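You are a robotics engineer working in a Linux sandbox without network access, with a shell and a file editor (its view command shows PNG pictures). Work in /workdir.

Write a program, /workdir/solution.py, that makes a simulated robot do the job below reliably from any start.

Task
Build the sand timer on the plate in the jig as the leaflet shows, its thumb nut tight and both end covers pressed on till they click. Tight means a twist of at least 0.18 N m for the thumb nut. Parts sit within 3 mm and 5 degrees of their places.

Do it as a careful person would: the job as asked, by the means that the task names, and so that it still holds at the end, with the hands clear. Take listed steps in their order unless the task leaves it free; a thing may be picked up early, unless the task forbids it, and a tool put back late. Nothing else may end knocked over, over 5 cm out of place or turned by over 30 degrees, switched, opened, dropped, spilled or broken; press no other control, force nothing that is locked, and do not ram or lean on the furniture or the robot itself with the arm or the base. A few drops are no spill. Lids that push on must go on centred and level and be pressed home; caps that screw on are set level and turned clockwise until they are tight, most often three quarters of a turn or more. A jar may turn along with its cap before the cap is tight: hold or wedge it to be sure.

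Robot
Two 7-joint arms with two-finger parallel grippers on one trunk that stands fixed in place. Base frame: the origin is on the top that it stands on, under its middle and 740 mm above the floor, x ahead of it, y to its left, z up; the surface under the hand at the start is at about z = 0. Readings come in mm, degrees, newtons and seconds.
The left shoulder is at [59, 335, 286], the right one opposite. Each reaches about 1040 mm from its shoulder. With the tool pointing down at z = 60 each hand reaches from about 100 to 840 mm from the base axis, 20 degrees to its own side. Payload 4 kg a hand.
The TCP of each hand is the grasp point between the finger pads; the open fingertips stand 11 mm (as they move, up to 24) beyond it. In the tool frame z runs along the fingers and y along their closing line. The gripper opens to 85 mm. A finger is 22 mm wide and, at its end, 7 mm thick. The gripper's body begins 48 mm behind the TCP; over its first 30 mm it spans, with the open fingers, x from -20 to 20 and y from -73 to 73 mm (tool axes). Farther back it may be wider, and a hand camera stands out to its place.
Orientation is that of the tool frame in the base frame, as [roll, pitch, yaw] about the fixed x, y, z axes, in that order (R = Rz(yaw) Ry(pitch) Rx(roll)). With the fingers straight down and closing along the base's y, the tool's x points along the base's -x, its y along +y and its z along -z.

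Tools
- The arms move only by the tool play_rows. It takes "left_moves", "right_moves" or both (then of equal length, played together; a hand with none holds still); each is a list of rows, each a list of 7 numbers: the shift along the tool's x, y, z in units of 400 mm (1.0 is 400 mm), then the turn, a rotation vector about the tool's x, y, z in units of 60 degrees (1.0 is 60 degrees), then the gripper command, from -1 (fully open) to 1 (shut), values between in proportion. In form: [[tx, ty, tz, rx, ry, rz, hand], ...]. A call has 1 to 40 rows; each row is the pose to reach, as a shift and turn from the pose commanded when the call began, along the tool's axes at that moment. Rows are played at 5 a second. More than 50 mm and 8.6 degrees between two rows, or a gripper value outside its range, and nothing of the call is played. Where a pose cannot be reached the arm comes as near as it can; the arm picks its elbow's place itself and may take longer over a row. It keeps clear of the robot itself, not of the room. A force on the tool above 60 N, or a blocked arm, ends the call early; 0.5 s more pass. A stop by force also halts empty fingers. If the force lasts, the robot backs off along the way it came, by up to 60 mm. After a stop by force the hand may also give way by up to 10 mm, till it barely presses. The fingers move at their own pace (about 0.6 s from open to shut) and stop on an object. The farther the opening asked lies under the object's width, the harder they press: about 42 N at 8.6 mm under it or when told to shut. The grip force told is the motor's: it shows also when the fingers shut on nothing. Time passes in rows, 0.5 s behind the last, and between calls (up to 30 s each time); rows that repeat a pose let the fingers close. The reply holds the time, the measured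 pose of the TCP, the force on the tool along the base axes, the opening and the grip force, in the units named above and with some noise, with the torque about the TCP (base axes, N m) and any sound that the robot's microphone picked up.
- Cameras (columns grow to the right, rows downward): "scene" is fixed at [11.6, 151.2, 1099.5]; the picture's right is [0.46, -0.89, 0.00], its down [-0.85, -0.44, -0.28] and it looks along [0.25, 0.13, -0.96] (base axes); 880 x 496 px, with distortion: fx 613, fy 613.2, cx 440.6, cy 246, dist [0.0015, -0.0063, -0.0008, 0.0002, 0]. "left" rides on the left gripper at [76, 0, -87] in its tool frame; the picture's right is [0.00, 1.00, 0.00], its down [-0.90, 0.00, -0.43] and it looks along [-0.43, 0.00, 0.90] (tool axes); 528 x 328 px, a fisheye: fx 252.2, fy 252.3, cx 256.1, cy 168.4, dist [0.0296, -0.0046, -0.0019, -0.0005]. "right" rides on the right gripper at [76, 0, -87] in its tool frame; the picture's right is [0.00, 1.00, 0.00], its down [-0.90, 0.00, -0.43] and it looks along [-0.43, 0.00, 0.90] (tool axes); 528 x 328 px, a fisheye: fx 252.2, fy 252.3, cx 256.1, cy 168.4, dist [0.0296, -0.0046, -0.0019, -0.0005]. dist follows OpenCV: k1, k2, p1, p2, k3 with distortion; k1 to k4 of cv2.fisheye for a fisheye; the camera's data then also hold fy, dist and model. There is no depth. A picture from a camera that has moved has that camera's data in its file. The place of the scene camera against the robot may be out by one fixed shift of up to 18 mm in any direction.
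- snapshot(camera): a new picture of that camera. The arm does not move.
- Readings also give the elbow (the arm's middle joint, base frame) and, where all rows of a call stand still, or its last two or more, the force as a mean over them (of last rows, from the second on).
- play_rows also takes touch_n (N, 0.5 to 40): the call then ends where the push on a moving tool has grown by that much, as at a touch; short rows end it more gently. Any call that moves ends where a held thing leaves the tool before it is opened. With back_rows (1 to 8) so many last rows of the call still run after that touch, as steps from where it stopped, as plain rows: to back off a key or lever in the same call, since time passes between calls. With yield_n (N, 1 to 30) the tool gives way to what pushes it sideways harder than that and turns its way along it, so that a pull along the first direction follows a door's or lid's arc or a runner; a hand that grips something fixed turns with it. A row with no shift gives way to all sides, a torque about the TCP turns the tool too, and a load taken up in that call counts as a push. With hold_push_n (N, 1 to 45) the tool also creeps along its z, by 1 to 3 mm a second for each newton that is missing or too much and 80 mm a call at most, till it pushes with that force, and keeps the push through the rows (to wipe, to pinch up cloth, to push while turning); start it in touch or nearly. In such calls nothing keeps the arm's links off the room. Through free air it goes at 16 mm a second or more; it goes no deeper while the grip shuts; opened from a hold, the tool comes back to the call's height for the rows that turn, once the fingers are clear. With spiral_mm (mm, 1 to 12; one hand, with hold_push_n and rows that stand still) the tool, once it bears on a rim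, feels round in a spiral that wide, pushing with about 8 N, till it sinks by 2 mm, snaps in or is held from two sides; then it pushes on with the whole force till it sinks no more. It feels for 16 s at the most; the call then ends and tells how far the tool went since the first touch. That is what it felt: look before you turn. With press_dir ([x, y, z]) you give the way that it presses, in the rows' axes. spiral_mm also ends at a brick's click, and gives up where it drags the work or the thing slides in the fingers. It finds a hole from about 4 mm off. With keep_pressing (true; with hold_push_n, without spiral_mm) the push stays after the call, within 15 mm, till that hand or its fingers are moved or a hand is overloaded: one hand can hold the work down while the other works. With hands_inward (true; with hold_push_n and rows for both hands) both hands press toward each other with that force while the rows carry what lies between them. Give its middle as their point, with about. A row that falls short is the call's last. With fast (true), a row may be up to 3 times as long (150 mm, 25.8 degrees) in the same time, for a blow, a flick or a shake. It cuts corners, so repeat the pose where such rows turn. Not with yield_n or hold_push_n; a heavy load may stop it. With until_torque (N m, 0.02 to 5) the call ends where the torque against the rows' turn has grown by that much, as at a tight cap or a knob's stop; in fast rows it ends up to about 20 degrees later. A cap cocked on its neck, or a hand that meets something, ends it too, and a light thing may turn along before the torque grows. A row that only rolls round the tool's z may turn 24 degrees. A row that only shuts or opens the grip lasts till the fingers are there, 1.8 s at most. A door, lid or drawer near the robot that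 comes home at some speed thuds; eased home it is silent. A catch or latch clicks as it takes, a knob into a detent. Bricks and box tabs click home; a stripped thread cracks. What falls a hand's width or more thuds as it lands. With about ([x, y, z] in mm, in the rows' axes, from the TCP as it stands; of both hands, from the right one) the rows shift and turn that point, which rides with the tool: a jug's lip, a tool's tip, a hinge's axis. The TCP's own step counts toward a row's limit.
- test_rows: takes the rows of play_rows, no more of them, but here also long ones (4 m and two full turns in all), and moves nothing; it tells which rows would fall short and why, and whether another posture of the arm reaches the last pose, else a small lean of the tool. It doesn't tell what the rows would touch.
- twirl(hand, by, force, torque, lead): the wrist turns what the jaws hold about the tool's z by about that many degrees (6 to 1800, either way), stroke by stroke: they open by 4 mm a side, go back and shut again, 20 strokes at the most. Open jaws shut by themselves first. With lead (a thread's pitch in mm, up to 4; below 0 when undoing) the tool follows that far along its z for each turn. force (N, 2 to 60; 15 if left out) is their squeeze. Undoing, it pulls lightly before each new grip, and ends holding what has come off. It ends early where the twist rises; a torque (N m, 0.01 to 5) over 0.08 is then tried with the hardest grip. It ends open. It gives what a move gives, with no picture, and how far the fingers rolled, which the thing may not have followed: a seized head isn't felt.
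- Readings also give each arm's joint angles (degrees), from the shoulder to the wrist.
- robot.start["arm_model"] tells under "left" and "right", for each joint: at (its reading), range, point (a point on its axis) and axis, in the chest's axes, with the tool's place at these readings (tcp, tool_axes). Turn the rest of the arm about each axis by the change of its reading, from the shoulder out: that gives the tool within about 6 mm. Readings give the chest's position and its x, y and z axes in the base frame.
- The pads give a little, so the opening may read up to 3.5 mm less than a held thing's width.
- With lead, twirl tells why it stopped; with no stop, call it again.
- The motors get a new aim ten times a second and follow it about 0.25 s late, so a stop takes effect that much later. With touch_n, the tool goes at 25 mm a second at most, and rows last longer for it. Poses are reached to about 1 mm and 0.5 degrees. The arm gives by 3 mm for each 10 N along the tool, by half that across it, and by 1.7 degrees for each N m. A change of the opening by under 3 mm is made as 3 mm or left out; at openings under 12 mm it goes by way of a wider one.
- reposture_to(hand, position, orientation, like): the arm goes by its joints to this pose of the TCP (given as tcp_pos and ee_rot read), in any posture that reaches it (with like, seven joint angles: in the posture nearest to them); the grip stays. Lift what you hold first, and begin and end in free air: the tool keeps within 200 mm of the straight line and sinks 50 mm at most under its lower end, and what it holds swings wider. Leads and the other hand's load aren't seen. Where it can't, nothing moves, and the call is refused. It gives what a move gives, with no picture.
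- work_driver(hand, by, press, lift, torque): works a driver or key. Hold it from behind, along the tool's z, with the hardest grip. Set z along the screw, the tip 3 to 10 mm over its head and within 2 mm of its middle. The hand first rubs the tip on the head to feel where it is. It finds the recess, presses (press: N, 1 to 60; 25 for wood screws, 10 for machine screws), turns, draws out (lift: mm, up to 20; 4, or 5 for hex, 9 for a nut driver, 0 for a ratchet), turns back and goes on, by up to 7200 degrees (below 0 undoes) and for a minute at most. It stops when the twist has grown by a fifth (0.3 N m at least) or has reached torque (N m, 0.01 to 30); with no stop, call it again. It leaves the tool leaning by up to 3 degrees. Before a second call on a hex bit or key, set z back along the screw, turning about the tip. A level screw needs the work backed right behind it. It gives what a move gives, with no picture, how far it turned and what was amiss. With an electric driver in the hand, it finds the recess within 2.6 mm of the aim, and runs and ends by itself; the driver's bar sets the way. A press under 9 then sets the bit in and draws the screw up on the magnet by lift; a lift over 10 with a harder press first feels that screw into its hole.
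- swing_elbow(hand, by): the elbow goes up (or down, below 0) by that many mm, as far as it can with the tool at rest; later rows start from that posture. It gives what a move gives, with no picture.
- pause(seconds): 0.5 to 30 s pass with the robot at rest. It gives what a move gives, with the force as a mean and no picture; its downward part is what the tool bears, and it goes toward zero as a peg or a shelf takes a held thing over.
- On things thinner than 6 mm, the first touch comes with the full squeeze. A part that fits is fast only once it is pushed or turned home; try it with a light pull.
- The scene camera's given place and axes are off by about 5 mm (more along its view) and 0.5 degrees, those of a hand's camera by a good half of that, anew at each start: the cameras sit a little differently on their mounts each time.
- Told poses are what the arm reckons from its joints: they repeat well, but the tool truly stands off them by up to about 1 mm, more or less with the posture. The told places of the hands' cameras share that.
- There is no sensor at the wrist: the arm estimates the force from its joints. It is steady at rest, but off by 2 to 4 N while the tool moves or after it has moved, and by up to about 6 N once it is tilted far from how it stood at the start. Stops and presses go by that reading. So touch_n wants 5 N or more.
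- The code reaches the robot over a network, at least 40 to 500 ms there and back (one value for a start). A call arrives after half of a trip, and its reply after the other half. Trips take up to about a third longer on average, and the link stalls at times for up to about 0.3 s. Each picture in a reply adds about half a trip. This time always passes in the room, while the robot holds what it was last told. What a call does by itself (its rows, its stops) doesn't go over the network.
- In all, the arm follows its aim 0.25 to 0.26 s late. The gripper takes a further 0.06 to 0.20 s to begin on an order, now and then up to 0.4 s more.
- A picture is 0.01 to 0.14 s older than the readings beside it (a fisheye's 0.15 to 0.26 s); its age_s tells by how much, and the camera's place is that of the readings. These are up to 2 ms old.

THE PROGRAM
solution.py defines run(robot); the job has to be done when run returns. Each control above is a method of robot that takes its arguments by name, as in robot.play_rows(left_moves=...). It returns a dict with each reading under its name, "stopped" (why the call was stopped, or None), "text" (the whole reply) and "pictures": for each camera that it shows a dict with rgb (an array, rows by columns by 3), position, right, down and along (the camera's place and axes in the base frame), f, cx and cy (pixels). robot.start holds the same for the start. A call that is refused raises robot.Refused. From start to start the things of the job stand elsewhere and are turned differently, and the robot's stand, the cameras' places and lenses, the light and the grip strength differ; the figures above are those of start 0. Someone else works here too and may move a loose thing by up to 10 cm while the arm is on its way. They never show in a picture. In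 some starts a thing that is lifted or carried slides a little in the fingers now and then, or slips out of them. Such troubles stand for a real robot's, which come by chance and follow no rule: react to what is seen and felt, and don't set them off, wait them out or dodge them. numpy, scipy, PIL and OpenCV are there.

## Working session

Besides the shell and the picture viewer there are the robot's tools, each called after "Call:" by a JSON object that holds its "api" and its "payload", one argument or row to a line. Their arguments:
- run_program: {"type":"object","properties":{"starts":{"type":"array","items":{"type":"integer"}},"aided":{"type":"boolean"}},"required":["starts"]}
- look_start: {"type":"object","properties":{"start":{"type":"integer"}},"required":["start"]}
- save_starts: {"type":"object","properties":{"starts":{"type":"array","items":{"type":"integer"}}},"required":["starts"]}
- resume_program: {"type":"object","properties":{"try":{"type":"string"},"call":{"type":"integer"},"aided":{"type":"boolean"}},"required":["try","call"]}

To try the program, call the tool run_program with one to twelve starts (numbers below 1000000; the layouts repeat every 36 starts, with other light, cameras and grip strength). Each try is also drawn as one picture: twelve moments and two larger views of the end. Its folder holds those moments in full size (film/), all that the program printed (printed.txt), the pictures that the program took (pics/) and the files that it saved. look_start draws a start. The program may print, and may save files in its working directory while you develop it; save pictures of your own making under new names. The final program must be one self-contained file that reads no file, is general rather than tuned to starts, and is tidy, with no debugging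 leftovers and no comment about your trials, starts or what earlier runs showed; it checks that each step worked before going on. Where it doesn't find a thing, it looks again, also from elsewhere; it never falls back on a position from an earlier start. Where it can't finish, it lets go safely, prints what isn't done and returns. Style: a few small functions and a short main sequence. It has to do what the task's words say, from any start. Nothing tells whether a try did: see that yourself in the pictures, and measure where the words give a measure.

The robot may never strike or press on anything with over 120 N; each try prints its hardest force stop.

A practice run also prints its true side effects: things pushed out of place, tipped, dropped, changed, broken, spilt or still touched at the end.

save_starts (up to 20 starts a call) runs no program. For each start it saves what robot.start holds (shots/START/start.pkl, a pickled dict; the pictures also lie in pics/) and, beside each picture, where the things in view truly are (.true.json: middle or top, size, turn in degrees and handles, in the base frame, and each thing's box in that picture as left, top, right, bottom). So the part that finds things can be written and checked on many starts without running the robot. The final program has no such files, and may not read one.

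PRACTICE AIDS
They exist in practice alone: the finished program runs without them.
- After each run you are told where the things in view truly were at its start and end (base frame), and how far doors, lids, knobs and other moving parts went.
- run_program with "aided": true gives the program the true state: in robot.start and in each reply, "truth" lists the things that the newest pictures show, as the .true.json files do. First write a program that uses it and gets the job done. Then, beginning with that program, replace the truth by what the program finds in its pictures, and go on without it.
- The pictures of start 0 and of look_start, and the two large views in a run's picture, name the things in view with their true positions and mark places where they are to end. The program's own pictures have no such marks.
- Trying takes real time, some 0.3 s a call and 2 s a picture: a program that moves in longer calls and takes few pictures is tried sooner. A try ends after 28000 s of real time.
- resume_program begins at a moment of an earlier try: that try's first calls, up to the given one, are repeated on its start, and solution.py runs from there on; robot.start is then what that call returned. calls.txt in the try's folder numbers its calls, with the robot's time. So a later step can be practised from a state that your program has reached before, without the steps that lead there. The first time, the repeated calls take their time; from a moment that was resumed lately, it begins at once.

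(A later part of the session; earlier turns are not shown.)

```bash
cd /workdir && cat mk.sh && wc -l src/*.py && cat src/a_geom.py src/b_things.py
```

```text
#!/bin/sh
cd /workdir; cat src/a_geom.py src/b_things.py src/c_find.py src/d_hand.py src/e_plan.py src/f_job.py > w/lib.py
cat w/lib.py "$@" > solution.py
  135 src/a_geom.py
  141 src/b_things.py
  139 src/c_find.py
  188 src/d_hand.py
  119 src/e_plan.py
  340 src/f_job.py
 1062 total
"""Builds the sand timer: disc, board, washer, thumb nut, glass, two covers.

Lengths are in mm and angles in degrees. A pose is a 4 x 4 matrix. A part's own
frame has its origin under its middle (the glass: on its axis), x along the timer.
"""
import itertools
import re

import cv2
import numpy as np
from numpy.linalg import inv, norm
from scipy.spatial.transform import Rotation


class Trouble(Exception):
    """A step did not work out."""


# ---------------------------------------------------------------- geometry

def pose(x=0, y=0, z=0, rx=0, ry=0, rz=0):
    T = np.eye(4)
    T[:3, :3] = Rotation.from_rotvec([rx, ry, rz], degrees=True).as_matrix()
    T[:3, 3] = x, y, z
    return T


def apply(T, points):
    return np.asarray(points, float) @ T[:3, :3].T + T[:3, 3]


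def turn_of(T):
    return Rotation.from_matrix(T[:3, :3]).as_rotvec(degrees=True)


def yaw_of(T):
    return np.degrees(np.arctan2(T[1, 0], T[0, 0]))


def tilt_of(T):
    return np.degrees(np.arccos(np.clip(T[2, 2], -1, 1)))


def wrap(angle):
    return (angle + 180) % 360 - 180


def unit(v):
    return v / (norm(v, axis=-1, keepdims=True) + 1e-12)


def tool(x, y, z, heading, lean=0):
    """A hand pointing down, its camera toward heading, its fingers swung that way by lean."""
    return pose(x, y, z, rz=heading) @ pose(ry=-lean) @ pose(rx=180)


def raised(T, by):
    return pose(z=by) @ T


class Solid:
    """A convex prism: its bounding planes, and points with directions along its edges."""

    def __init__(self, corners, z0, z1, spacing=4.0):
        corners = np.array(corners, float)
        sides = np.roll(corners, -1, 0) - corners
        out = unit(sides)[:, ::-1] * [1, -1]
        self.planes = np.r_[np.c_[out, 0 * out[:, 0], -(out * corners).sum(1)],
                            [[0, 0, 1, -z1], [0, 0, -1, z0]]]

        def spread(length):
            count = max(1, int(length / spacing))
            return (np.arange(count) + .5) / count
        edges = [[*(corner + s * side), z, *unit(side), 0] for corner, side in zip(corners, sides)
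                 for s in spread(norm(side)) for z in {z0, z1}]
        if len(corners) <= 4 and z1 > z0:
            edges += [[*corner, z0 + s * (z1 - z0), 0, 0, 1] for corner in corners for s in spread(z1 - z0)]
        self.edges = np.array(edges)

    def moved(self, T):
        self.planes = self.planes @ inv(T)
        self.edges = np.c_[apply(T, self.edges[:, :3]), self.edges[:, 3:] @ T[:3, :3].T]
        return self


def block(x, y, length, width, z0, z1, spacing=4.0):
    corners = [x, y] + np.array([[-1, -1], [1, -1], [1, 1], [-1, 1]]) * [length / 2, width / 2]
    return Solid(corners, z0, z1, spacing)


def rod(x, y, diameter, z0, z1):
    count = 28 if diameter > 12 else 10
    angles = np.arange(count) * 2 * np.pi / count
    radius = diameter / 2 / np.cos(np.pi / count)
    return Solid([x, y] + radius * np.c_[np.cos(angles), np.sin(angles)], z0, z1, spacing=99)


BOTH = (1, -1)
FOUR = list(itertools.product(BOTH, BOTH))
SHAPES = {
    'jig': [block(0, 0, 310, 110, 0, 12), *[block(88 * i, 0, 25, 76, 12, 31) for i in BOTH],
            *[block(88 * i, 32.3 * j, 25, 11.4, 31, 37) for i, j in FOUR],
            *[rod(146.6 * i, 46.1 * j, 8, 12.2, 12.2) for i, j in FOUR]],
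    'plate': [block(0, 0, 90, 60, 12, 24.5, 3), rod(0, 0, 6, 26, 56), *[rod(34 * i, 0, 6, 26, 26) for i in BOTH]],
    'racks': [block(-115, -135, 122, 41, 0, 4), block(173, -135, 212, 44, 0, 4),
              *[block(x, -135, 12, 37, 4, 13) for x in (-82, -148)],
              *[block(173 + 83 * i, -135, 17, 40, 4, 20) for i in BOTH]],
    'leaflet': [Solid([(-96, 0), (96, 0), (38, 265)], -210, 210, 20).moved(pose(rz=90) @ pose(rx=90))],
    'disc': [rod(0, 0, 39.8, 0, 6), rod(0, 0, 6.7, 6, 6)],
    'washer': [rod(0, 0, 23.8, 0, 3), rod(0, 0, 7, 3, 3)],
    'nut': [rod(0, 0, 25.4, 0, 11), rod(0, 0, 6, 11, 11)],
    'cover': [block(0, 0, 34, 52, 0, 15.5, 3), *[rod(0, 18 * j, 9.2, 17, 17) for j in BOTH]],
    'board': [block(0, 0, 280, 52, 0, 12), rod(0, 0, 6.3, 12, 12),
              *[block(123 * i, 0, 34, 52, 12, 39.5, 3) for i in BOTH],
              *[block(117.8 * i, 0, 23.2, 18.6, 39.6, 39.6, 3) for i in BOTH],
              *[rod(123 * i, 18 * j, 5.6, 39.5, 49.5) for i, j in FOUR]],
    'glass': [block(0, 0, 256, 17, -8.5, 8.5)],
    'robot': [rod(0, 0, 130, 0, 130), rod(0, 0, 60, 0, 900), *[rod(60, 330 * j, 104, 0, 340) for j in BOTH]],
}


def fingertip(opening):
    """How far the fingertips stand beyond the TCP."""
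    return np.sqrt(57.15 ** 2 - (opening / 2 - 4.9) ** 2) - 32.2


def gripper(opening):
    """The hand's solids in the tool frame."""
    tip, pad = fingertip(opening), opening / 2
    return [*[block(0, j * (pad + 4), 22, 8, tip - 12, tip) for j in BOTH],
            *[block(0, j * (pad + 9), 24, 18, tip - 38, tip - 12, 8) for j in BOTH],
            *[block(0, j * (pad + 16), 40, 32, -48, tip - 32, 10) for j in BOTH],
            block(0, 0, 40, 146, -100, -42, 15)]


def outline_of(solids):
    return np.vstack([solid.edges for solid in solids])


def depth_in(solids, points):
    """For each point, how far it is outside the nearest solid (below 0: inside)."""
    return np.min([(points @ s.planes[:, :3].T + s.planes[:, 3]).max(-1) for s in solids], 0)


def hidden(solids, points, eye):
    """Which points the solids hide from the eye."""
    result = np.zeros(len(points), bool)
    for solid in solids:
        normals, offsets = solid.planes[:, :3], solid.planes[:, 3]
        rate = (eye - points) @ normals.T + 1e-9
        cut = -(points @ normals.T + offsets + .05) / rate
        result |= np.where(rate < 0, cut, 0).max(1) < np.where(rate > 0, cut, 1).min(1)
    return result


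class Thing:
    """Something on the bench, and where it was last seen (None: not known)."""

    def __init__(self, kind):
        self.kind, self.solids = kind, SHAPES[kind]
        self.edges = outline_of(self.solids)
        self.pose = None
        self.fixed = kind in ('robot', 'leaflet', 'jig', 'plate', 'racks')
        self.round = kind in ('disc', 'washer', 'nut')

    def outline(self, eye):
        """Points and directions of the edges that an eye at this place in the thing's frame may see."""
        if self.kind != 'glass':
            return self.edges[~hidden(self.solids, self.edges[:, :3], eye)]
        edges = []
        for x in np.r_[-118:-20:4, 22:120:4]:
            side = unit(np.cross([1, 0, 0], eye - [x, 0, 0])) * (8 if x > 56 else 9)
            edges += [[x, *(j * side[1:]), 1, 0, 0] for j in BOTH]
        for x, radius, way in ((-119, 9, -1), (118.5, 7.8, 1), (58, 7.8, -1)):
            ray = unit(eye - [x, 0, 0])
            side = unit(np.cross([1, 0, 0], ray))
            out = way * np.cross(ray, side)
            edges += [[*([x, 0, 0] + radius * (np.cos(a) * out + np.sin(a) * side)),
                       *(np.cos(a) * side - np.sin(a) * out)] for a in np.linspace(-1, 1, 9)]
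        return np.array(edges)

    def gap(self, points):
        """How near the points come to this thing."""
        local = apply(inv(self.pose), points)
        low, high = self.edges[:, :3].min(0) - 70, self.edges[:, :3].max(0) + 70
        near = local[((local > low) & (local < high)).all(1)]
        return depth_in(self.solids, near).min() if len(near) else 70.


# ---------------------------------------------------------------- pictures

class View:
    """A picture from a hand's camera, with the hand's state when it was taken."""

    def __init__(self, picture, hand):
        self.picture, self.hand, self.tool, self.opening = picture, hand, hand.pose, hand.opening
        self.image = cv2.GaussianBlur(picture['rgb'].astype(np.float32), (0, 0), .6)
        self.held = {hand.held: hand.held.pose} if hand.held else {}

    @property
    def camera(self):
        return self.tool @ self.hand.mount

    def project(self, points, camera=None):
        p = self.picture
        local = apply(inv(self.camera if camera is None else camera), points)
        angle = np.arctan2(norm(local[..., :2], axis=-1), local[..., 2])[..., None]
        angle = angle * np.polyval([*p['dist'][::-1], 1], np.minimum(angle, 1.3) ** 2)
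        return unit(local[..., :2]) * angle * [p['f'], p['fy']] + [p['cx'], p['cy']]

    def shows(self, points):
        """Which points are in the picture and not behind the fingers."""
        pixels, to_tool = self.project(points), inv(self.tool)
        inside = ((pixels > 5) & (pixels < np.array(self.image.shape[1::-1]) - 6)).all(-1)
        inside &= norm(pixels - [self.picture['cx'], self.picture['cy']], axis=-1) < .98 * self.picture['f']
        inside[inside] = ~hidden(gripper(self.opening), apply(to_tool, points[inside]),
                                 apply(to_tool, self.camera[:3, 3]))
        return inside

    def edges_near(self, pixels, normals, span):
        """How far along each normal the best edge lies, and its strength."""
        steps = np.arange(-span - 1, span + 1.1, .5)
        grid = (pixels[:, None] + steps[:, None] * normals[:, None]).astype(np.float32)
        profile = cv2.remap(self.image, grid[..., 0], grid[..., 1], cv2.INTER_CUBIC)
        slope = norm(profile[:, 2:] - profile[:, :-2], axis=2)
        before, here, after, steps = slope[:, :-2], slope[:, 1:-1], slope[:, 2:], steps[2:-2]
        peaks = here * (here >= np.maximum(before, after))
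        best = np.arange(len(pixels)), (peaks * np.exp(-1.4 * (steps / span) ** 2)).argmax(1)
        bend = np.minimum(before - 2 * here + after, -1e-3)
        return steps[best[1]] + np.clip(.25 * (before - after) / bend, -.3, .3)[best], peaks[best]


def visible_edges(view, thing, T, others):
    eye = view.camera[:3, 3]
    edges = thing.outline(apply(inv(T), eye))
    points = apply(T, edges[:, :3])
    keep = view.shows(points)
    for other in others:
        if other is not thing and other.pose is not None and other.kind not in ('glass', 'robot'):
            to_other = inv(view.held.get(other, other.pose))
            keep[keep] = ~hidden(other.solids, apply(to_other, points[keep]), apply(to_other, eye))
    return edges[keep]


def fit(views, thing, guess, slack, others=(), spans=(6, 4, 3, 2, 2)):
    """Lays the thing's edges on those of the pictures, beginning at guess.

    slack is how far the pose may stray (shifts, then turns, in the thing's frame); six more
    figures free the camera on its mount as well. Returns the pose, the share of the edges
    that were found, and the camera's correction.
    """
    seen = [(view, visible_edges(view, thing, guess, others)) for view in views]
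    seen = [(view, edges) for view, edges in seen if len(edges) > 8]
    slack, x = np.array(slack, float), np.zeros(len(slack))
    if not seen:
        return guess, 0., np.eye(4)

    def pixels(x, along=0.):
        return [view.project(apply(guess @ pose(*x[:6]), edges[:, :3] + along * edges[:, 3:]),
                             view.camera @ pose(*x[6:])) for view, edges in seen]
    for span in spans:
        now = pixels(x)
        normals = [unit(b - a)[:, ::-1] * [1, -1] for a, b in zip(now, pixels(x, .1))]
        offset, strength = np.hstack([view.edges_near(p, n, span) for (view, _), p, n in zip(seen, now, normals)])
        now, normals = np.vstack(now), np.vstack(normals)
        J = np.transpose([((np.vstack(pixels(x + .01 * e)) - now) * normals).sum(1) / .01 for e in np.eye(len(x))])
        step = 0 * x
        for width in (1, .5, .3, .2, .2):
            weight = np.minimum(strength / 20, 1) ** 2 / (1 + ((offset - J @ step) / (width * span)) ** 2) ** 2
            step = np.linalg.solve(J.T @ (weight[:, None] * J) + np.diag(slack ** -2),
                                   J.T @ (weight * offset) - x / slack ** 2)
        x = x + step
    found = np.minimum(strength / 6, 1) * (abs(offset - J @ step) < .8)
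    return guess @ pose(*x[:6]), found.mean(), pose(*x[6:])
```

```bash
cd /workdir && cat src/c_find.py src/d_hand.py
```

```text
# ---------------------------------------------------------------- finding things

# Hue against the table's (log red/green, log green/blue), and how far it may stray.
HUES = {'green': (-.16, -.03, .05), 'brown': (.145, -.01, .045), 'brass': (.09, .45, .16), 'pink': (.27, -.15, .07),
        'paper': (-.05, -.08, .03), 'pale': (-.01, -.01, .05), 'clear': (-.09, -.08, .05)}
# What each thing shows from above (colour, patch, weight), and after what turn it looks the same.
LOOKS = {
    'jig': ([('green', SHAPES['jig'] + SHAPES['racks'], 1)], 360),
    'leaflet': ([('paper', SHAPES['leaflet'], 1)], 180),
    'disc': ([('brown', SHAPES['disc'], 1)], 1),
    'washer': ([('brass', SHAPES['washer'], 1)], 1),
    'nut': ([('brass', SHAPES['nut'], 1)], 1),
    'cover': ([('brown', SHAPES['cover'], 1)], 180),
    'board': ([('pale', SHAPES['board'], 1)], 180),
    'glass': ([('pink', [block(88, 0, 74, 14, 0, 9)], .7), ('clear', [block(-40, 0, 172, 15, 0, 9)], .5)], 360),
}
LEAST_SCORE = {'disc': 1.1, 'washer': .55, 'nut': .7, 'cover': 1.1, 'board': 1.1, 'glass': .95}


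def hues(image):
    return -np.diff(np.log(image + 4), axis=-1)


def table_hue(views):
    """The hue of the bare table in front of the robot."""
    points = np.array(list(itertools.product(range(120, 560, 15), range(-250, 250, 15), [0])), float)
    pixels = [view.project(points[view.shows(points)]).astype(int) for view in views]
    colours = np.vstack([view.image[p[:, 1], p[:, 0]] for view, p in zip(views, pixels)])
    return np.median(hues(colours[colours.max(1) < max(240, np.percentile(colours.max(1), 25))]), 0)


def likeness(view, colour):
    """For each pixel, how much it is of that colour (up to 1)."""
    hue = (hues(view.image) - view.hand.table_hue) * (view.image.max(-1, keepdims=True) < 248)
    *middle, spread = HUES[colour]
    like = np.exp(-.5 * (norm(np.minimum(hue, .45) - middle, axis=-1) / spread) ** 2)
    if colour in ('pale', 'brown'):
        wood, blur = np.exp(-.5 * (norm(hue, axis=-1) / .03) ** 2), 12000 / view.camera[2, 3]
        light = np.log(view.image + 4).mean(-1)
        light -= cv2.GaussianBlur(wood * light, (0, 0), blur) / (cv2.GaussianBlur(wood, (0, 0), blur) + 1e-9)
        like *= np.clip(light / .12, -.5, 1) if colour == 'pale' else np.clip(-.3 - light / .3, 0, 1)
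    return np.float32(like)


def usable(view, screens):
    """The pixels that show neither the fingers nor one of the screening things."""
    rows, columns = np.indices(view.image.shape[:2])
    mask = np.float32(np.hypot(columns - view.picture['cx'], rows - view.picture['cy']) < view.picture['f'])
    for T, solids in [(view.tool, gripper(view.opening))] + [(t.pose, t.solids) for t in screens]:
        for solid in solids:
            hull = cv2.convexHull(np.int32(view.project(apply(T, solid.edges[:, :3]))))
            cv2.fillConvexPoly(mask, hull, 0)
    return cv2.erode(mask, np.ones((7, 7)))


def from_above(views, colours, grid, screens):
    """The views' likeness to each colour, laid on a level grid of points."""
    total, weights = np.zeros((len(colours), *grid.shape[:2])), 1e-12
    for view in views:
        pixels, rays = np.float32(view.project(grid)), view.camera[:3, 3] - grid
        layers = [cv2.remap(layer, pixels, None, cv2.INTER_LINEAR)
                  for layer in [usable(view, screens)] + [likeness(view, colour) for colour in colours]]
        weight = layers[0] * unit(rays)[..., 2] ** 6 * 1e5 / (rays ** 2).sum(-1)
        total, weights = total + weight * layers[1:], weights + weight
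    return np.float32(total / weights)


def stencil(solids, yaw, step, reach):
    """Weights that add up what lies on the patch and take off what lies round it."""
    line = np.arange(-reach, reach + 1) * step
    points = np.dstack([*np.meshgrid(line, line, indexing='ij'), np.full((len(line),) * 2, 2.)])
    depth = depth_in([s for s in solids if s.edges[:, 2].min() < 2], apply(pose(rz=-yaw), points))
    on, around = np.clip(.5 - depth / step, 0, 1), (depth > step) & (depth < 7 * step)
    return np.float32(on / on.sum() - around / around.sum())


def spots(views, kind, middle, span, screens=()):
    """Level poses near middle at which the colours look like a thing of that kind, with scores."""
    patches, period = LOOKS[kind]
    radius = norm(outline_of([s for _, solids, _ in patches for s in solids])[:, :2], axis=1).max()
    step = np.clip(radius / 45, 2, 5)
    line = np.arange(-span - radius, span + radius, step)
    grid = np.dstack([*np.meshgrid(line + middle[0], line + middle[1], indexing='ij'), np.full((len(line),) * 2, 14.)])
    maps = from_above(views, [colour for colour, _, _ in patches], grid, screens)
    yaws = np.arange(0, period, min(12, 170 * step / radius))
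    scores = np.array([sum(weight * cv2.filter2D(layer, -1, stencil(solids, yaw, step, int(radius / step) + 7))
                           for layer, (_, solids, weight) in zip(maps, patches)) for yaw in yaws])
    best = scores.max(0) * (abs(grid[..., :2] - middle[:2]).max(-1) < span)
    while best.max() > .12:
        at = np.unravel_index(best.argmax(), best.shape)
        yield pose(*grid[at][:2], rz=yaws[scores[:, at[0], at[1]].argmax()]), best[at]
        best[norm(grid - grid[at], axis=-1) < max(radius * .8, 20)] = 0


def ground(things, points):
    """The height of the fixed things at these points of the table."""
    heights = np.arange(90.)
    columns = points[:, None] * [1, 1, 0] + np.outer(heights, [0, 0, 1])
    inside = [depth_in(t.solids, apply(inv(t.pose), columns)) < .01 for t in things if t.fixed]
    return (np.any(inside, 0) * heights).max(1)


def resting(part, T, things):
    """How the part would lie at T's place, on the table or on the fixed things."""
    T = pose(*T[:2, 3], rz=yaw_of(T))
    if part.kind not in ('glass', 'board'):
        return raised(T, ground(things, apply(T, [(3 * i, 3 * j, 0) for i, j in FOUR])).max())
    xs = np.linspace(1, 125, 25)
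    ahead, behind = [ground(things, apply(T, np.outer(xs, [way, 0, 0]))) for way in BOTH]
    slopes = (ahead[:, None] - behind) / (xs[:, None] + xs)
    levels = behind + slopes * xs
    return raised(T, levels.max() + 9 * (part.kind == 'glass')) @ pose(ry=-np.degrees(slopes.flat[levels.argmax()]))


def candidates(kind, views, things, middle, span):
    """Poses within span of middle at which the views show such a part, each with a score."""
    part, screens = Thing(kind), [t for t in things if t.kind == 'leaflet']
    for T, score in itertools.islice(spots(views, kind, middle, span, screens), 5):
        for shift in (0, -9, 9, -18, 18) if kind == 'board' else (0,):
            guess = resting(part, T @ pose(shift), things)
            fitted, share, _ = fit(views, part, guess, [6, 6, .5, .1, .1, 4], things, (6, 4, 3, 2))
            if share + score > LEAST_SCORE[kind]:
                yield share + score, fitted


def locate(parts, views, things, middle, span):
    """Finds the parts in the views, surest first; those that are not seen get no pose."""
    for part in parts:
        part.pose = None
    found = [(score, kind, T) for kind in {part.kind for part in parts}
             for score, T in candidates(kind, views, things, middle, span)]
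    for _, kind, T in sorted(found, key=lambda item: -item[0]):
        lost = [part for part in parts if part.kind == kind and part.pose is None]
        taken = [t for t in things if t.kind in LOOKS and t.pose is not None
                 and LOOKS[t.kind][0][0][0] == LOOKS[kind][0][0][0] and norm((t.pose - T)[:2, 3]) < 15]
        if lost and not taken:
            lost[0].pose = T
# ---------------------------------------------------------------- hands

UPPER_ARM, FOREARM, WRIST_TO_TCP, LINK_RADIUS = 420.8, 314.4, 309.5, 50
SQUEEZE = 12
WRIST = outline_of([block(28, 0, 152, 110, -200, -72, 20)])[:, :3]


class Hand:
    def __init__(self, robot, side, things):
        self.robot, self.side, self.things = robot, side, things
        self.sign = 1 if side == 'left' else -1
        self.shoulder = np.array([60, 330 * self.sign, 286.])
        self.jaws = 85.
        self.held = self.hold = self.table_hue = None
        self.read(robot.start)
        self.aim = self.pose
        picture, camera = robot.start['pictures'][side], np.eye(4)
        camera[:3] = np.transpose([picture[key] for key in ('right', 'down', 'along', 'position')])
        self.mount = inv(self.pose) @ camera

    def read(self, reply):
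        self.pose = pose(*reply[self.side + '_tcp_pos'])
        self.pose[:3, :3] = Rotation.from_euler('xyz', reply[self.side + '_ee_rot'], degrees=True).as_matrix()
        self.opening = reply[self.side + '_gripper_width']
        self.elbow_height = reply[self.side + '_elbow'][2]
        self.twist = -self.sign * reply[self.side + '_joint angles'][6]
        if self.held:
            self.held.pose = self.pose @ self.hold
        return reply

    def rows(self, path):
        shifts = [inv(self.aim) @ T for T in path]
        return {self.side + '_moves': [[*map(float, np.r_[D[:3, 3] / 400, turn_of(D) / 60, 1 - self.jaws / 42.5])]
                                       for D in shifts]}

    def play(self, path, **options):
        """Plays the poses; the reply tells whether something stopped them."""
        for i in range(0, len(path), 20):
            reply = self.read(self.robot.play_rows(**self.rows(path[i:i + 20]), **options))
            self.aim = path[i:i + 20][-1]
            if reply['stopped'] or 'hold_push_n' in options or norm((self.aim - self.pose)[:3, 3]) > 5:
                self.aim = self.pose
                break
        if self.held and self.opening < self.jaws + SQUEEZE - 4:
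            self.held = None
            raise Trouble('it slipped out of the fingers')
        return reply

    def line(self, goal, step=30):
        shift, turn = goal[:3, 3] - self.aim[:3, 3], turn_of(inv(self.aim) @ goal)
        count = int(max(norm(shift) / step, norm(turn) / 6)) + 1
        return [pose(*shift * t) @ self.aim @ pose(0, 0, 0, *turn * t) for t in np.arange(1, count + 1) / count]

    def settle(self, goal):
        """Goes straight to goal and takes out what error the readings show."""
        self.play(self.line(goal))
        for _ in range(3):
            error = inv(self.pose) @ goal
            if norm(error[:3, 3]) < .35 and norm(turn_of(error)) < .25:
                break
            self.play(self.line(self.aim @ error))

    def lower(self, height):
        """Goes down gently, to that height or to a touch."""
        self.play(self.line(raised(self.aim, height - self.pose[2, 3]), 3), touch_n=6)

    def push(self, force, **options):
        """Pushes straight down with that force."""
        return self.play([self.aim] * 6, hold_push_n=force, press_dir=(-self.aim[2, :3]).tolist(), **options)

    def lift(self, by):
        self.play(self.line(raised(self.aim, by), 15))

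    def grip(self, opening):
        self.jaws = float(np.clip(opening, 0, 85))
        self.play([self.aim] * 2)

    def look(self):
        self.read(self.robot.pause(seconds=.5))
        return View(self.robot.snapshot(camera=self.side)['pictures'][self.side], self)

    def arm(self, T):
        """Elbow and wrist with the elbow up, and how strained that is (1 or more: out of reach)."""
        wrist = T[:3, 3] - WRIST_TO_TCP * T[:3, 2]
        way, span = unit(wrist - self.shoulder), norm(wrist - self.shoulder)
        along = np.clip((UPPER_ARM ** 2 - FOREARM ** 2 + span ** 2) / (2 * span), -UPPER_ARM, UPPER_ARM)
        across = unit(np.cross(way, [0, 0, 1]))
        elbow = self.shoulder + along * way + np.sqrt(UPPER_ARM ** 2 - along ** 2) * np.cross(across, way)
        forearm = unit(wrist - elbow)
        bend = np.degrees(np.arccos(np.clip(forearm @ T[:3, 2], -1, 1)))
        roll = np.degrees(np.arctan2(across @ T[:3, 2], np.cross(forearm, across) @ T[:3, 2]))
        twist = np.degrees(np.arctan2(forearm @ T[:3, 1], forearm @ T[:3, 0]))
        strain = max(abs(span - 493) / 233, abs(bend - 62) / 50, abs(roll) / 85, abs(twist) / 155,
                     abs(self.polar(T)[3]) / 155)
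        return elbow, wrist, strain

    def polar(self, T):
        """Distance and bearing from the shoulder, height, and heading against that bearing."""
        x, y, _ = T[:3, 3] - self.shoulder
        bearing = np.degrees(np.arctan2(y, x))
        return np.array([np.hypot(x, y), bearing, T[2, 3], wrap(np.degrees(np.arctan2(T[0, 1], -T[1, 1])) - bearing)])

    def sweep(self, A, B, coarseness=1.):
        """Poses from A to B round the shoulder, turning the way that the wrist allows."""
        a, b = self.polar(A), self.polar(B)
        for end in a, b:
            if abs(end[3]) > 160:
                end[3] += 360 * round((self.twist - end[3]) / 360)
        base = pose(rz=-a[1] - a[3]) @ A
        rest, d = turn_of(inv(base) @ pose(rz=-b[1] - b[3]) @ B), b - a
        length = np.hypot(norm(d[[0, 2]]), np.radians(d[1]) * max(a[0], b[0]))
        count = int(max(length / (25 if self.held else 45), (abs(d[1] + d[3]) + norm(rest)) / 8) / coarseness) + 1
        path = []
        for t in np.arange(1, count + 1) / count:
            radius, bearing, z, twist = a + t * d
            path.append(pose(rz=bearing + twist) @ base @ pose(0, 0, 0, *rest * t))
            path[-1][:3, 3] = apply(pose(*self.shoulder[:2], z, rz=bearing), [radius, 0, 0])
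        return path

    def body(self, opening, load=None, hold=None):
        """Points on the hand and on its load, in the tool frame."""
        points = [outline_of(gripper(opening))[:, :3], WRIST]
        return np.vstack(points + ([apply(hold, load.edges[::2, :3])] if load else []))

    def gaps(self, path, body, skip=None):
        """How near the body and the arm come to each thing along the path."""
        points = np.vstack([apply(T, body) for T in path])
        gaps = {t: t.gap(points) for t in self.things if t.pose is not None and t is not skip}
        joints = [[self.shoulder, *self.arm(T)[:2], apply(T, [0, 0, -120])] for T in path]
        links = np.vstack([np.linspace(a, b, 10) for chain in joints for a, b in zip(chain, chain[1:])])
        return {t: min(gap, t.gap(links) - LINK_RADIUS) if t.kind == 'leaflet' else gap for t, gap in gaps.items()}

    def fits(self, T, gap):
        """Whether the hand, as it is, can stand at T with that gap to all things."""
        body = self.body(self.jaws, self.held, self.hold)
        return self.arm(T)[2] < 1 and min(self.gaps([T], body, self.held).values()) > gap

    def route(self, goal):
        """Waypoints that lead up, over at the lowest clear height, and down to goal."""
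        ends, body = (self.aim, goal), self.body(self.jaws, self.held, self.hold)
        at_ends = self.gaps(ends, body, self.held)
        strain = max(1, self.arm(self.aim)[2] + .3 * (self.arm(self.aim)[2] > 1))
        for heights in sorted(itertools.product((0, 65, 110, 160, 230, 300), repeat=2), key=sum):
            if min(heights) == 0 and norm((self.aim - goal)[:2, 3]) > 100:
                continue
            waypoints = [raised(T, max(0, h - apply(T, body)[:, 2].min())) for T, h in zip(ends, heights)] + [goal]
            over = self.sweep(*waypoints[:2], .4)
            if (all(self.arm(T)[2] < strain for T in over)
                    and all(gap > 12 - 4 * (at_ends[t] < 14) for t, gap in self.gaps(over, body, self.held).items())):
                return waypoints
        raise Trouble('there is no clear way for the hand')

    def path(self, waypoints):
        pairs = zip([self.aim, *waypoints], waypoints)
        return [T for A, B in pairs if not np.allclose(A, B) for T in self.sweep(A, B)] or [self.aim]

    def travel(self, goal):
        for _ in range(3):
            stopped = self.play(self.path(self.route(goal)))['stopped']
            droop = self.arm(self.aim)[0][2] - self.elbow_height
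            if droop > 15:
                self.read(self.robot.swing_elbow(hand=self.side, by=float(droop)))
            if norm((self.pose - goal)[:3, 3]) < 5 and norm(turn_of(inv(self.pose) @ goal)) < 2:
                return
        raise Trouble(f'the hand did not arrive ({stopped})')

    def look_from(self, T):
        self.travel(T)
        return self.look()

    def look_twice(self, T):
        """A picture from beside T, then one from T, so that heights can be told."""
        beside = [raised(T, rise) @ pose(y=shift) for shift in (65, -65, 35, -35, 0) for rise in (35, 70, 10)]
        return [self.look_from(next((U for U in beside if self.fits(U, 15)), T)), self.look_from(T)]

    def viewpoint(self, target, distance, twist):
        """A pose from which the camera sees the target; None if there is none."""
        bearing = self.polar(pose(*target))[1]
        poses = [pose(*target, rz=bearing) @ pose(ry=-lean) @ tool(0, 0, distance + more, twist)
                 for more in (0, 60, 150) for lean in (0, 15, -15, 30, 45)]
        return next((T for T in poses if self.fits(T, 20)), None)

    def park(self):
        rest = tool(190, 687 * self.sign, 340, 70 * self.sign)
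        if norm((self.pose - rest)[:3, 3]) > 20:
            self.travel(rest)
```

```bash
cd /workdir && cat src/e_plan.py src/f_job.py
```

```text
# ---------------------------------------------------------------- planning

ANY_WAY = range(0, 360, 15)
# For each part: width, headings, offsets along the part, height of the fingertips.
GRIPS = {
    'disc': [(40, ANY_WAY, [0], 1)],
    'washer': [(24, ANY_WAY, [0], -1.5)],
    'nut': [(25.5, ANY_WAY, [0], 2.5)],
    'board': [(52, [0, 180], [0, 30, -30, 55, -55], 2.5)],
    'glass': [(18, [0, 180], [36, -36, 50, -50, 68, -68, 85, -85], -6)],
    'cover': [(52, [0, 180], [0], 3), (34, [90, 270], [0], 3)],
}
LEANS = (0, 12, -12, 24, -24, 36, -36, 48)
SPARE = 9
HOVER = 45
PRESS_OPENING = 14
TIGHT = .28


def reaching(offset, heading, lean, tips, width):
    """The hand's pose in a part's frame, with its lowest fingertip at the height tips."""
    sin, cos = np.sin(np.radians(lean)), np.cos(np.radians(lean))
    tip = tool(11 * cos * np.clip(lean / 30, -1, 1), 0, tips + 11 * abs(sin), 0, lean)
    return pose(offset, rz=heading) @ tip @ pose(z=-fingertip(width))


def grasps(part):
    """Ways to hold the part: the hand's pose in the part's frame, the width, and a cost."""
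    for width, headings, offsets, tips in GRIPS[part.kind]:
        if part.kind != 'glass':
            tips = max(tips, 1 - part.pose[2, 3])
        for heading, offset, lean in itertools.product(headings, offsets, LEANS):
            cost = abs(lean) / 6 + abs(offset) / 20 + (part.kind == 'glass' and (offset < 0 or heading != 0))
            yield reaching(offset, heading, lean, tips, width), width, cost


def strain(hand, T):
    return max(hand.arm(raised(T, z))[2] for z in (0, HOVER + 20))


def effort(hand, T):
    """How awkward it is for the hand to work at T; infinite where it cannot."""
    value = strain(hand, T)
    return 3 * value ** 3 + (hand.polar(T)[3] / 140) ** 2 if value < 1 else np.inf


def room(hand, T, width, part):
    """The smallest gap to other things as the open hand comes down to T."""
    path = [raised(T, z) for z in (0, 5, 11, 18, 26, 35, HOVER)]
    return min(gap - 8 * (thing.kind == 'leaflet') for thing, gap in hand.gaps(path, hand.body(width + SPARE), part).items())


def clear(hand, part, grasp, width):
    """The room for that grasp; none if the fingers would meet the table."""
    T = part.pose @ grasp
    return room(hand, T, width, part) if apply(T, hand.body(width))[:, 2].min() > -.5 else -1


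def covered(part, things):
    """Whether another loose part lies on this one."""
    above = apply(part.pose, part.edges[:, :3] * [.7, .7, 1]) + [0, 0, 8]
    return any(t.gap(above) < -2 for t in things if not t.fixed and t is not part and t.pose is not None)


def best_plan(hands, part, goals):
    """The best way to take the part and bring it to one of the goals: hand, grasp, width, goal; or None."""
    if covered(part, hands[0].things):
        return None
    ways = [(cost + effort(hand, part.pose @ grasp), hand, grasp, width)
            for hand, (grasp, width, cost) in itertools.product(hands, grasps(part))]
    least, best = np.inf, None
    for cost, hand, grasp, width in sorted(ways, key=lambda way: way[0]):
        if cost >= least:
            break
        gap = clear(hand, part, grasp, width)
        if gap < 1:
            continue
        costs = [cost + max(0, 6 - gap) + effort(hand, goal @ grasp) for goal in goals]
        for i in np.argsort(costs)[:8]:
            if costs[i] < least and room(hand, goals[i] @ grasp, width, part) > -2.5:
                least, best = costs[i], (hand, grasp, width, goals[i])
    return best


def in_the_way(hands, loose, part, goals):
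    """The loose part without which there would be a plan; else the part itself, which has to be taken anew."""
    for other in loose:
        if other is not part and other.pose is not None and other.gap(apply(part.pose, part.edges[:, :3])) < 60:
            was, other.pose = other.pose, None
            plan, other.pose = best_plan(hands, part, goals), was
            if plan:
                return other
    return part


def free_places(hands, things, part, seats=None):
    """Free places on the table near the jig, nearest first; with seats, those that lead on to one of them."""
    jig, was = next(t for t in things if t.kind == 'jig').pose, part.pose
    places = [jig @ pose(x, y, 9 * (part.kind == 'glass'), rz=turn) for x in range(-320, 321, 40)
              for y in range(-240, 41, 40) for turn in ([0] if part.round else range(0, 360, 45))]
    places = [T for T in places if min(hand.polar(T)[0] for hand in hands) > 260 and T[0, 3] > 130
              and min(t.gap(apply(T, part.edges[::3, :3])) for t in things if t is not part and t.pose is not None) > 35]
    found = []
    for T in sorted(places, key=lambda T: norm((T - jig)[:2, 3]) + norm((T - was)[:2, 3]) / 2):
        part.pose = T
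        if len(found) < 16 and (seats is None or best_plan(hands, part, seats)):
            found += turns_of(part, T) if part.round else [T]
    part.pose = was
    return found


def pressing_pose(hand, cover):
    """The easiest pose with the fingertips on the middle of the cover."""
    poses = [(abs(lean) / 3, cover.pose @ reaching(0, heading, lean, 17, PRESS_OPENING))
             for heading in ANY_WAY for lean in LEANS[:5]]
    for _, T in sorted(poses, key=lambda item: item[0] + effort(hand, item[1])):
        if strain(hand, T) < 1 and room(hand, T, PRESS_OPENING, cover) > 3:
            return T
    raise Trouble('a cover is out of reach')


# ---------------------------------------------------------------- the bench

SURVEY = [(230, 480, 12), (460, 330, 12), (690, 130, 22), (250, 130, 12)]
WHOLE_TABLE = np.array([480., 100.]), 620


class Bench:
    """The things and the two hands. One hand works at a time; the other waits aside."""

    def __init__(self, robot):
        self.robot = robot
        self.things = [Thing(kind) for kind in [*SHAPES, 'cover']]
        self.hands = [Hand(robot, side, self.things) for side in ('left', 'right')]
        self['robot'].pose = np.eye(4)

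    def __getitem__(self, kind):
        return next(thing for thing in self.things if thing.kind == kind)

    def loose(self):
        return [thing for thing in self.things if not thing.fixed]

    def use(self, hand, opening=85):
        for other in self.hands:
            if other is not hand:
                other.park()
        hand.jaws = opening
        return hand

    def survey(self, turn=0):
        """Pictures of the whole table; with turn, from other places."""
        views = []
        for hand in self.hands:
            poses = [tool(x - abs(turn), (y + turn) * hand.sign, 380, turn * hand.sign, lean) for x, y, lean in SURVEY]
            seen = [self.use(hand).look_from(T) for T in poses if hand.fits(T, 20)]
            if hand.table_hue is None:
                hand.table_hue = table_hue(seen)
            views += seen
        return views

    def set_jig(self, T):
        self['jig'].pose = self['plate'].pose = self['racks'].pose = T


def find_jig(bench, views):
    """Finds the jig and the leaflet behind it; tells whether they were seen."""
    seen = {}
    for thing, slack in (bench['jig'], 8), (bench['leaflet'], 20):
        fits = []
        for T, score in itertools.islice(spots(views, thing.kind, *WHOLE_TABLE), 3):
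            if seen and (inv(T) @ seen['jig'])[1, 3] > 0:
                T = T @ pose(rz=180)
            T, share, _ = fit(views, thing, T, [slack, slack, .5, .1, .1, 4], spans=(8, 6, 4, 3, 2))
            fits.append((share + score, T))
        score, seen[thing.kind] = max(fits, key=lambda item: item[0], default=(0, None))
        if score < .6:
            return False
    bench.set_jig(seen['jig'])
    bench['leaflet'].pose = seen['leaflet']
    return True


def calibrate(bench, hand, far_views):
    """Finds how the camera sits on the hand by looking at the jig from several sides."""
    jig = bench['jig']
    bench.use(hand)
    poses = [hand.viewpoint(jig.pose[:3, 3], 150, twist) for twist in (-100, 0, 100)]
    views = [hand.look_from(T) for T in poses if T is not None] + [view for view in far_views if view.hand is hand]
    for spans in (12, 8, 6, 4, 3), (4, 3, 2, 2):
        T, share, correction = fit(views, jig, jig.pose, [8, 8, 1, .1, .1, 3, 4, 4, 4, .5, .5, .5], bench.things, spans)
        hand.mount = hand.mount @ correction
        bench.set_jig(T)
    if share < .45:
        raise Trouble('the jig does not look as expected')


def take_stock(bench):
    for hand in bench.hands:
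        hand.lift(380 - hand.pose[2, 3])
    views = []
    for turn in 0, 30, -30:
        views += bench.survey(turn)
        if find_jig(bench, views):
            break
    else:
        raise Trouble('the jig or the leaflet is not to be seen')
    for hand in bench.hands[::-1]:
        calibrate(bench, hand, views)
    locate(bench.loose(), views, bench.things, *WHOLE_TABLE)


def search(bench, part):
    """Looks for the part round where it last was, then all over the table."""
    if part.pose is not None:
        middle = part.pose[:3, 3] * [1, 1, 0]
        hand = bench.use(min(bench.hands, key=lambda hand: abs(hand.polar(part.pose)[0] - 450)))
        poses = [hand.viewpoint(middle, 240, twist) for twist in (-90, 0, 90)]
        locate([part], [hand.look_from(T) for T in poses if T is not None], bench.things, middle, 200)
    for turn in 0, 30, -30:
        if part.pose is None:
            locate(bench.loose(), bench.survey(turn), bench.things, *WHOLE_TABLE)
    if part.pose is None:
        raise Trouble('it is not to be seen')


def measure(views, part, guess, things):
    """The part's pose from close pictures, with its height and tilt, and the share of its edges found."""
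    roll, yaw = .01 if part.kind == 'glass' else 2, .01 if part.round else 3
    return fit(views, part, guess, [4, 4, 4, roll, 2, yaw], things, (8, 6, 4, 3, 2, 2))[:2]


def offset(part, A, B):
    """How far the part's outline moves from pose A to pose B."""
    if part.round:
        A = A @ pose(rz=yaw_of(inv(A) @ B))
    return norm(apply(A - B, part.edges[:, :3]), axis=1).max()


# ---------------------------------------------------------------- handling

def inspect(bench, hand, part, grasp):
    """Looks closely at the part from over the grasp; tells whether it lies as was thought."""
    thought = part.pose
    views = hand.look_twice(raised(thought @ grasp, HOVER))
    part.pose, share = measure(views, part, thought, bench.things)
    if share < .5:
        part.pose = thought
        search(bench, part)
        return False
    flat = resting(part, part.pose, bench.things)
    if part.kind != 'glass' and offset(part, flat, part.pose) < 3:
        part.pose = fit(views, part, flat, [2, 2, .1, .05, .05, .01 if part.round else 2], bench.things, (3, 2, 2))[0]
    return offset(part, thought, part.pose) < 6


def pick(hand, part, grasp, width):
    goal = part.pose @ grasp
    hand.settle(raised(goal, 20))
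    hand.lower(goal[2, 3])
    if hand.pose[2, 3] > goal[2, 3] + 2:
        raise Trouble('the fingers met something on the way down')
    hand.grip(width - SQUEEZE)
    if abs(hand.opening - width) > 3.5:
        hand.grip(width + SPARE)
        raise Trouble('the fingers did not close on it')
    hand.held, hand.hold = part, inv(grasp)
    hand.hold[[0, 2], 3] = (inv(hand.pose) @ part.pose)[[0, 2], 3]
    hand.lift(25)


def fetch(bench, part, goals):
    """Takes the part so that it can be brought to one of the goals; returns the hand and that goal."""
    for _ in range(6):
        if part.pose is None:
            search(bench, part)
        plan = best_plan(bench.hands, part, goals)
        if plan is None:
            return None, None
        hand, grasp, width, goal = plan
        if inspect(bench, bench.use(hand, width + SPARE), part, grasp) and clear(hand, part, grasp, width) > 0:
            pick(hand, part, grasp, width)
            return hand, goal
    raise Trouble('it could not be taken')


def regard_load(bench, hand, view):
    """Takes account of a part that has slid in the fingers."""
    part = hand.held
    T, share, _ = fit([view], part, part.pose, [3, 3, 2, .01 if part.kind == 'glass' else 4, 4, .01 if part.round else 1],
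                      bench.things, (10, 6, 4, 3, 2, 2))
    if share > .5 and offset(part, T, part.pose) > 1.5:
        hand.hold = inv(hand.pose) @ T
        hand.hold[1, 3] = 0


def release(hand):
    hand.held = None
    hand.grip(hand.opening + SPARE)
    hand.lift(HOVER)


def put_down(bench, hand, goal):
    """Lays the held part on the table."""
    regard_load(bench, hand, hand.look_from(raised(goal @ inv(hand.hold), 25)))
    hand.settle(raised(goal @ inv(hand.hold), 15))
    hand.lower(hand.pose[2, 3] - 19)
    release(hand)


def move_aside(bench, part, seats):
    """Moves the part to a free place from which it can be brought to its seat."""
    hand, goal = fetch(bench, part, free_places(bench.hands, bench.things, part, seats))
    if hand is None:
        raise Trouble(f'the {part.kind} is out of reach')
    put_down(bench, hand, goal)


def insert(bench, hand, base, seat, entry):
    """Sets the held part on its seat on the base; entry is the height at which they first meet."""
    part = hand.held
    for _ in range(3):
        views = hand.look_twice(raised(base.pose @ seat @ inv(hand.hold), entry + 12))
        regard_load(bench, hand, views[-1])
        T, share, _ = fit(views, base, base.pose, [2, 2, .5, .05, .05, 1], bench.things, (6, 4, 3, 2, 2))
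        if share < .4:
            raise Trouble(f'the {base.kind} is not where it was')
        base.pose = T
        goal = base.pose @ seat @ inv(hand.hold)
        hand.settle(raised(goal, entry + 3))
        hand.lower(goal[2, 3] - (.5 if part.kind == 'cover' else 3))
        if hand.pose[2, 3] > goal[2, 3] + min(entry - 2, 3) and part.kind != 'glass':
            hand.push(5 if part.kind == 'cover' else 8, spiral_mm=4)
        if hand.pose[2, 3] < goal[2, 3] + min(entry - 1.5, 3.5) or part.kind == 'glass':
            return release(hand)
        hand.lift(12)
    raise Trouble('it does not go in')


def sits(bench, hand, part, goal):
    """Looks from where the hand stands whether the part is at the goal."""
    part.pose, share = measure(hand.look_twice(hand.aim), part, goal, bench.things)
    return share > .45 and offset(part, part.pose, goal) < 4


def back_off(bench):
    """After a trouble: lifts the hands clear, and lays down what they still hold."""
    for hand in bench.hands:
        if hand.pose[2, 3] < 140:
            hand.lift(40)
        if hand.held:
            places = [T for T in free_places(bench.hands, bench.things, hand.held) if hand.fits(raised(T @ inv(hand.hold), 25), 10)]
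            put_down(bench, hand, places[0])


# ---------------------------------------------------------------- the steps

def turns_of(part, seat):
    return [seat @ pose(rz=turn) for turn in (ANY_WAY if part.round else (0, 180))]


def install(bench, part, base, seat, entry):
    """Brings the part to its seat on the base, beginning anew when something goes wrong."""
    seats = turns_of(part, base.pose @ seat)
    for attempt in range(8):
        try:
            hand, goal = fetch(bench, part, seats)
            if hand is None:
                obstacle = in_the_way(bench.hands, bench.loose(), part, seats)
                move_aside(bench, obstacle, seats if obstacle is part else None)
                continue
            seat = inv(base.pose) @ goal
            insert(bench, hand, base, seat, entry)
            if sits(bench, hand, part, base.pose @ seat):
                part.pose, part.fixed = base.pose @ seat, True
                return
            raise Trouble('it does not sit right')
        except Trouble as trouble:
            print(f'{part.kind}: {trouble}; trying again')
            back_off(bench)
            search(bench, part)
    raise Trouble(f'the {part.kind} could not be fitted')


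def tighten(bench, nut, board):
    """Runs the nut down the stud until it takes the torque."""
    home = board.pose @ pose(z=15)
    poses = [(hand, tool(*home[:2, 3], nut.pose[2, 3] + 2.5 + fingertip(25.5), hand.polar(home)[1])) for hand in bench.hands]
    hand, T = min(poses, key=lambda item: item[0].arm(item[1])[2])
    views = bench.use(hand, 25.5 + SPARE).look_twice(raised(T, HOVER))
    T[:2, 3] = measure(views, nut, nut.pose, bench.things)[0][:2, 3]
    hand.settle(raised(T, 15))
    hand.settle(T)
    hand.grip(25.5 - SQUEEZE)
    hand.push(6)
    for _ in range(8):
        stopped = hand.read(bench.robot.twirl(hand=hand.side, by=1800, force=20, torque=TIGHT, lead=1))['stopped']
        if stopped:
            break
    hand.aim = hand.pose
    hand.grip(25.5 + SPARE)
    hand.lift(HOVER)
    nut.pose = measure(hand.look_twice(hand.aim), nut, home, bench.things)[0]
    if 'torque asked for' not in str(stopped) or nut.pose[2, 3] > home[2, 3] + 2:
        raise Trouble(f'the nut did not get tight ({stopped})')
    nut.pose = home


def press_covers(bench, covers):
    """Puts a hand on each cover, so that the timer cannot tip, and presses each till it clicks."""
    pairs = min(([*zip(bench.hands, order)] for order in (covers, covers[::-1])),
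                key=lambda pairs: sum(hand.polar(cover.pose)[0] ** 2 for hand, cover in pairs))
    pairs.sort(key=lambda pair: -pair[1].pose[0, 3])
    bench.use(pairs[0][0])
    for hand, cover in pairs:
        hand.jaws = PRESS_OPENING
        T = pressing_pose(hand, cover)
        hand.travel(raised(T, 25))
        hand.settle(raised(T, 2))
    rows = {key: moves for hand in bench.hands for key, moves in hand.rows([hand.aim] * 8).items()}
    reply = bench.robot.play_rows(**rows, hold_push_n=5)
    clicked = []
    for hand, cover in pairs:
        hand.read(reply)
        hand.aim = hand.pose
        if any(re.search('heard.*(snap|click)', hand.push(force)['text']) for force in (24, 32, 42)):
            clicked.append(cover)
        hand.push(5)
    for hand, cover in pairs[::-1]:
        hand.lift(HOVER)
    for hand, cover in pairs[::-1]:
        hand.park()
    if len(clicked) < len(covers):
        raise Trouble('a cover did not click')


def run(robot):
    bench = Bench(robot)
    plate, board, nut = bench['plate'], bench['board'], bench['nut']
    covers = [thing for thing in bench.things if thing.kind == 'cover']
    steps = [
        ('find the parts', take_stock),
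        ('spacer disc', install, bench['disc'], plate, pose(z=26), 30),
        ('scale board', install, board, plate, pose(z=32), 24),
        ('washer', install, bench['washer'], board, pose(z=12), 12),
        ('thumb nut on the stud', install, nut, board, pose(z=20.7), 3.5),
        ('thumb nut tight', tighten, nut, board),
        ('sand glass', install, bench['glass'], board, pose(z=39), 10),
        ('first cover', install, covers[0], board, pose(123, 0, 40.2), 9.5),
        ('second cover', install, covers[1], board, pose(-123, 0, 40.2), 9.5),
        ('covers pressed home', press_covers, covers)]
    try:
        while steps:
            steps[0][1](bench, *steps[0][2:])
            steps.pop(0)
    except (Trouble, robot.Refused) as trouble:
        print(f'Stopped: {trouble}. Not done:', ', '.join(step[0] for step in steps))
        back_off(bench)
    for hand in bench.hands:
        hand.park()
```

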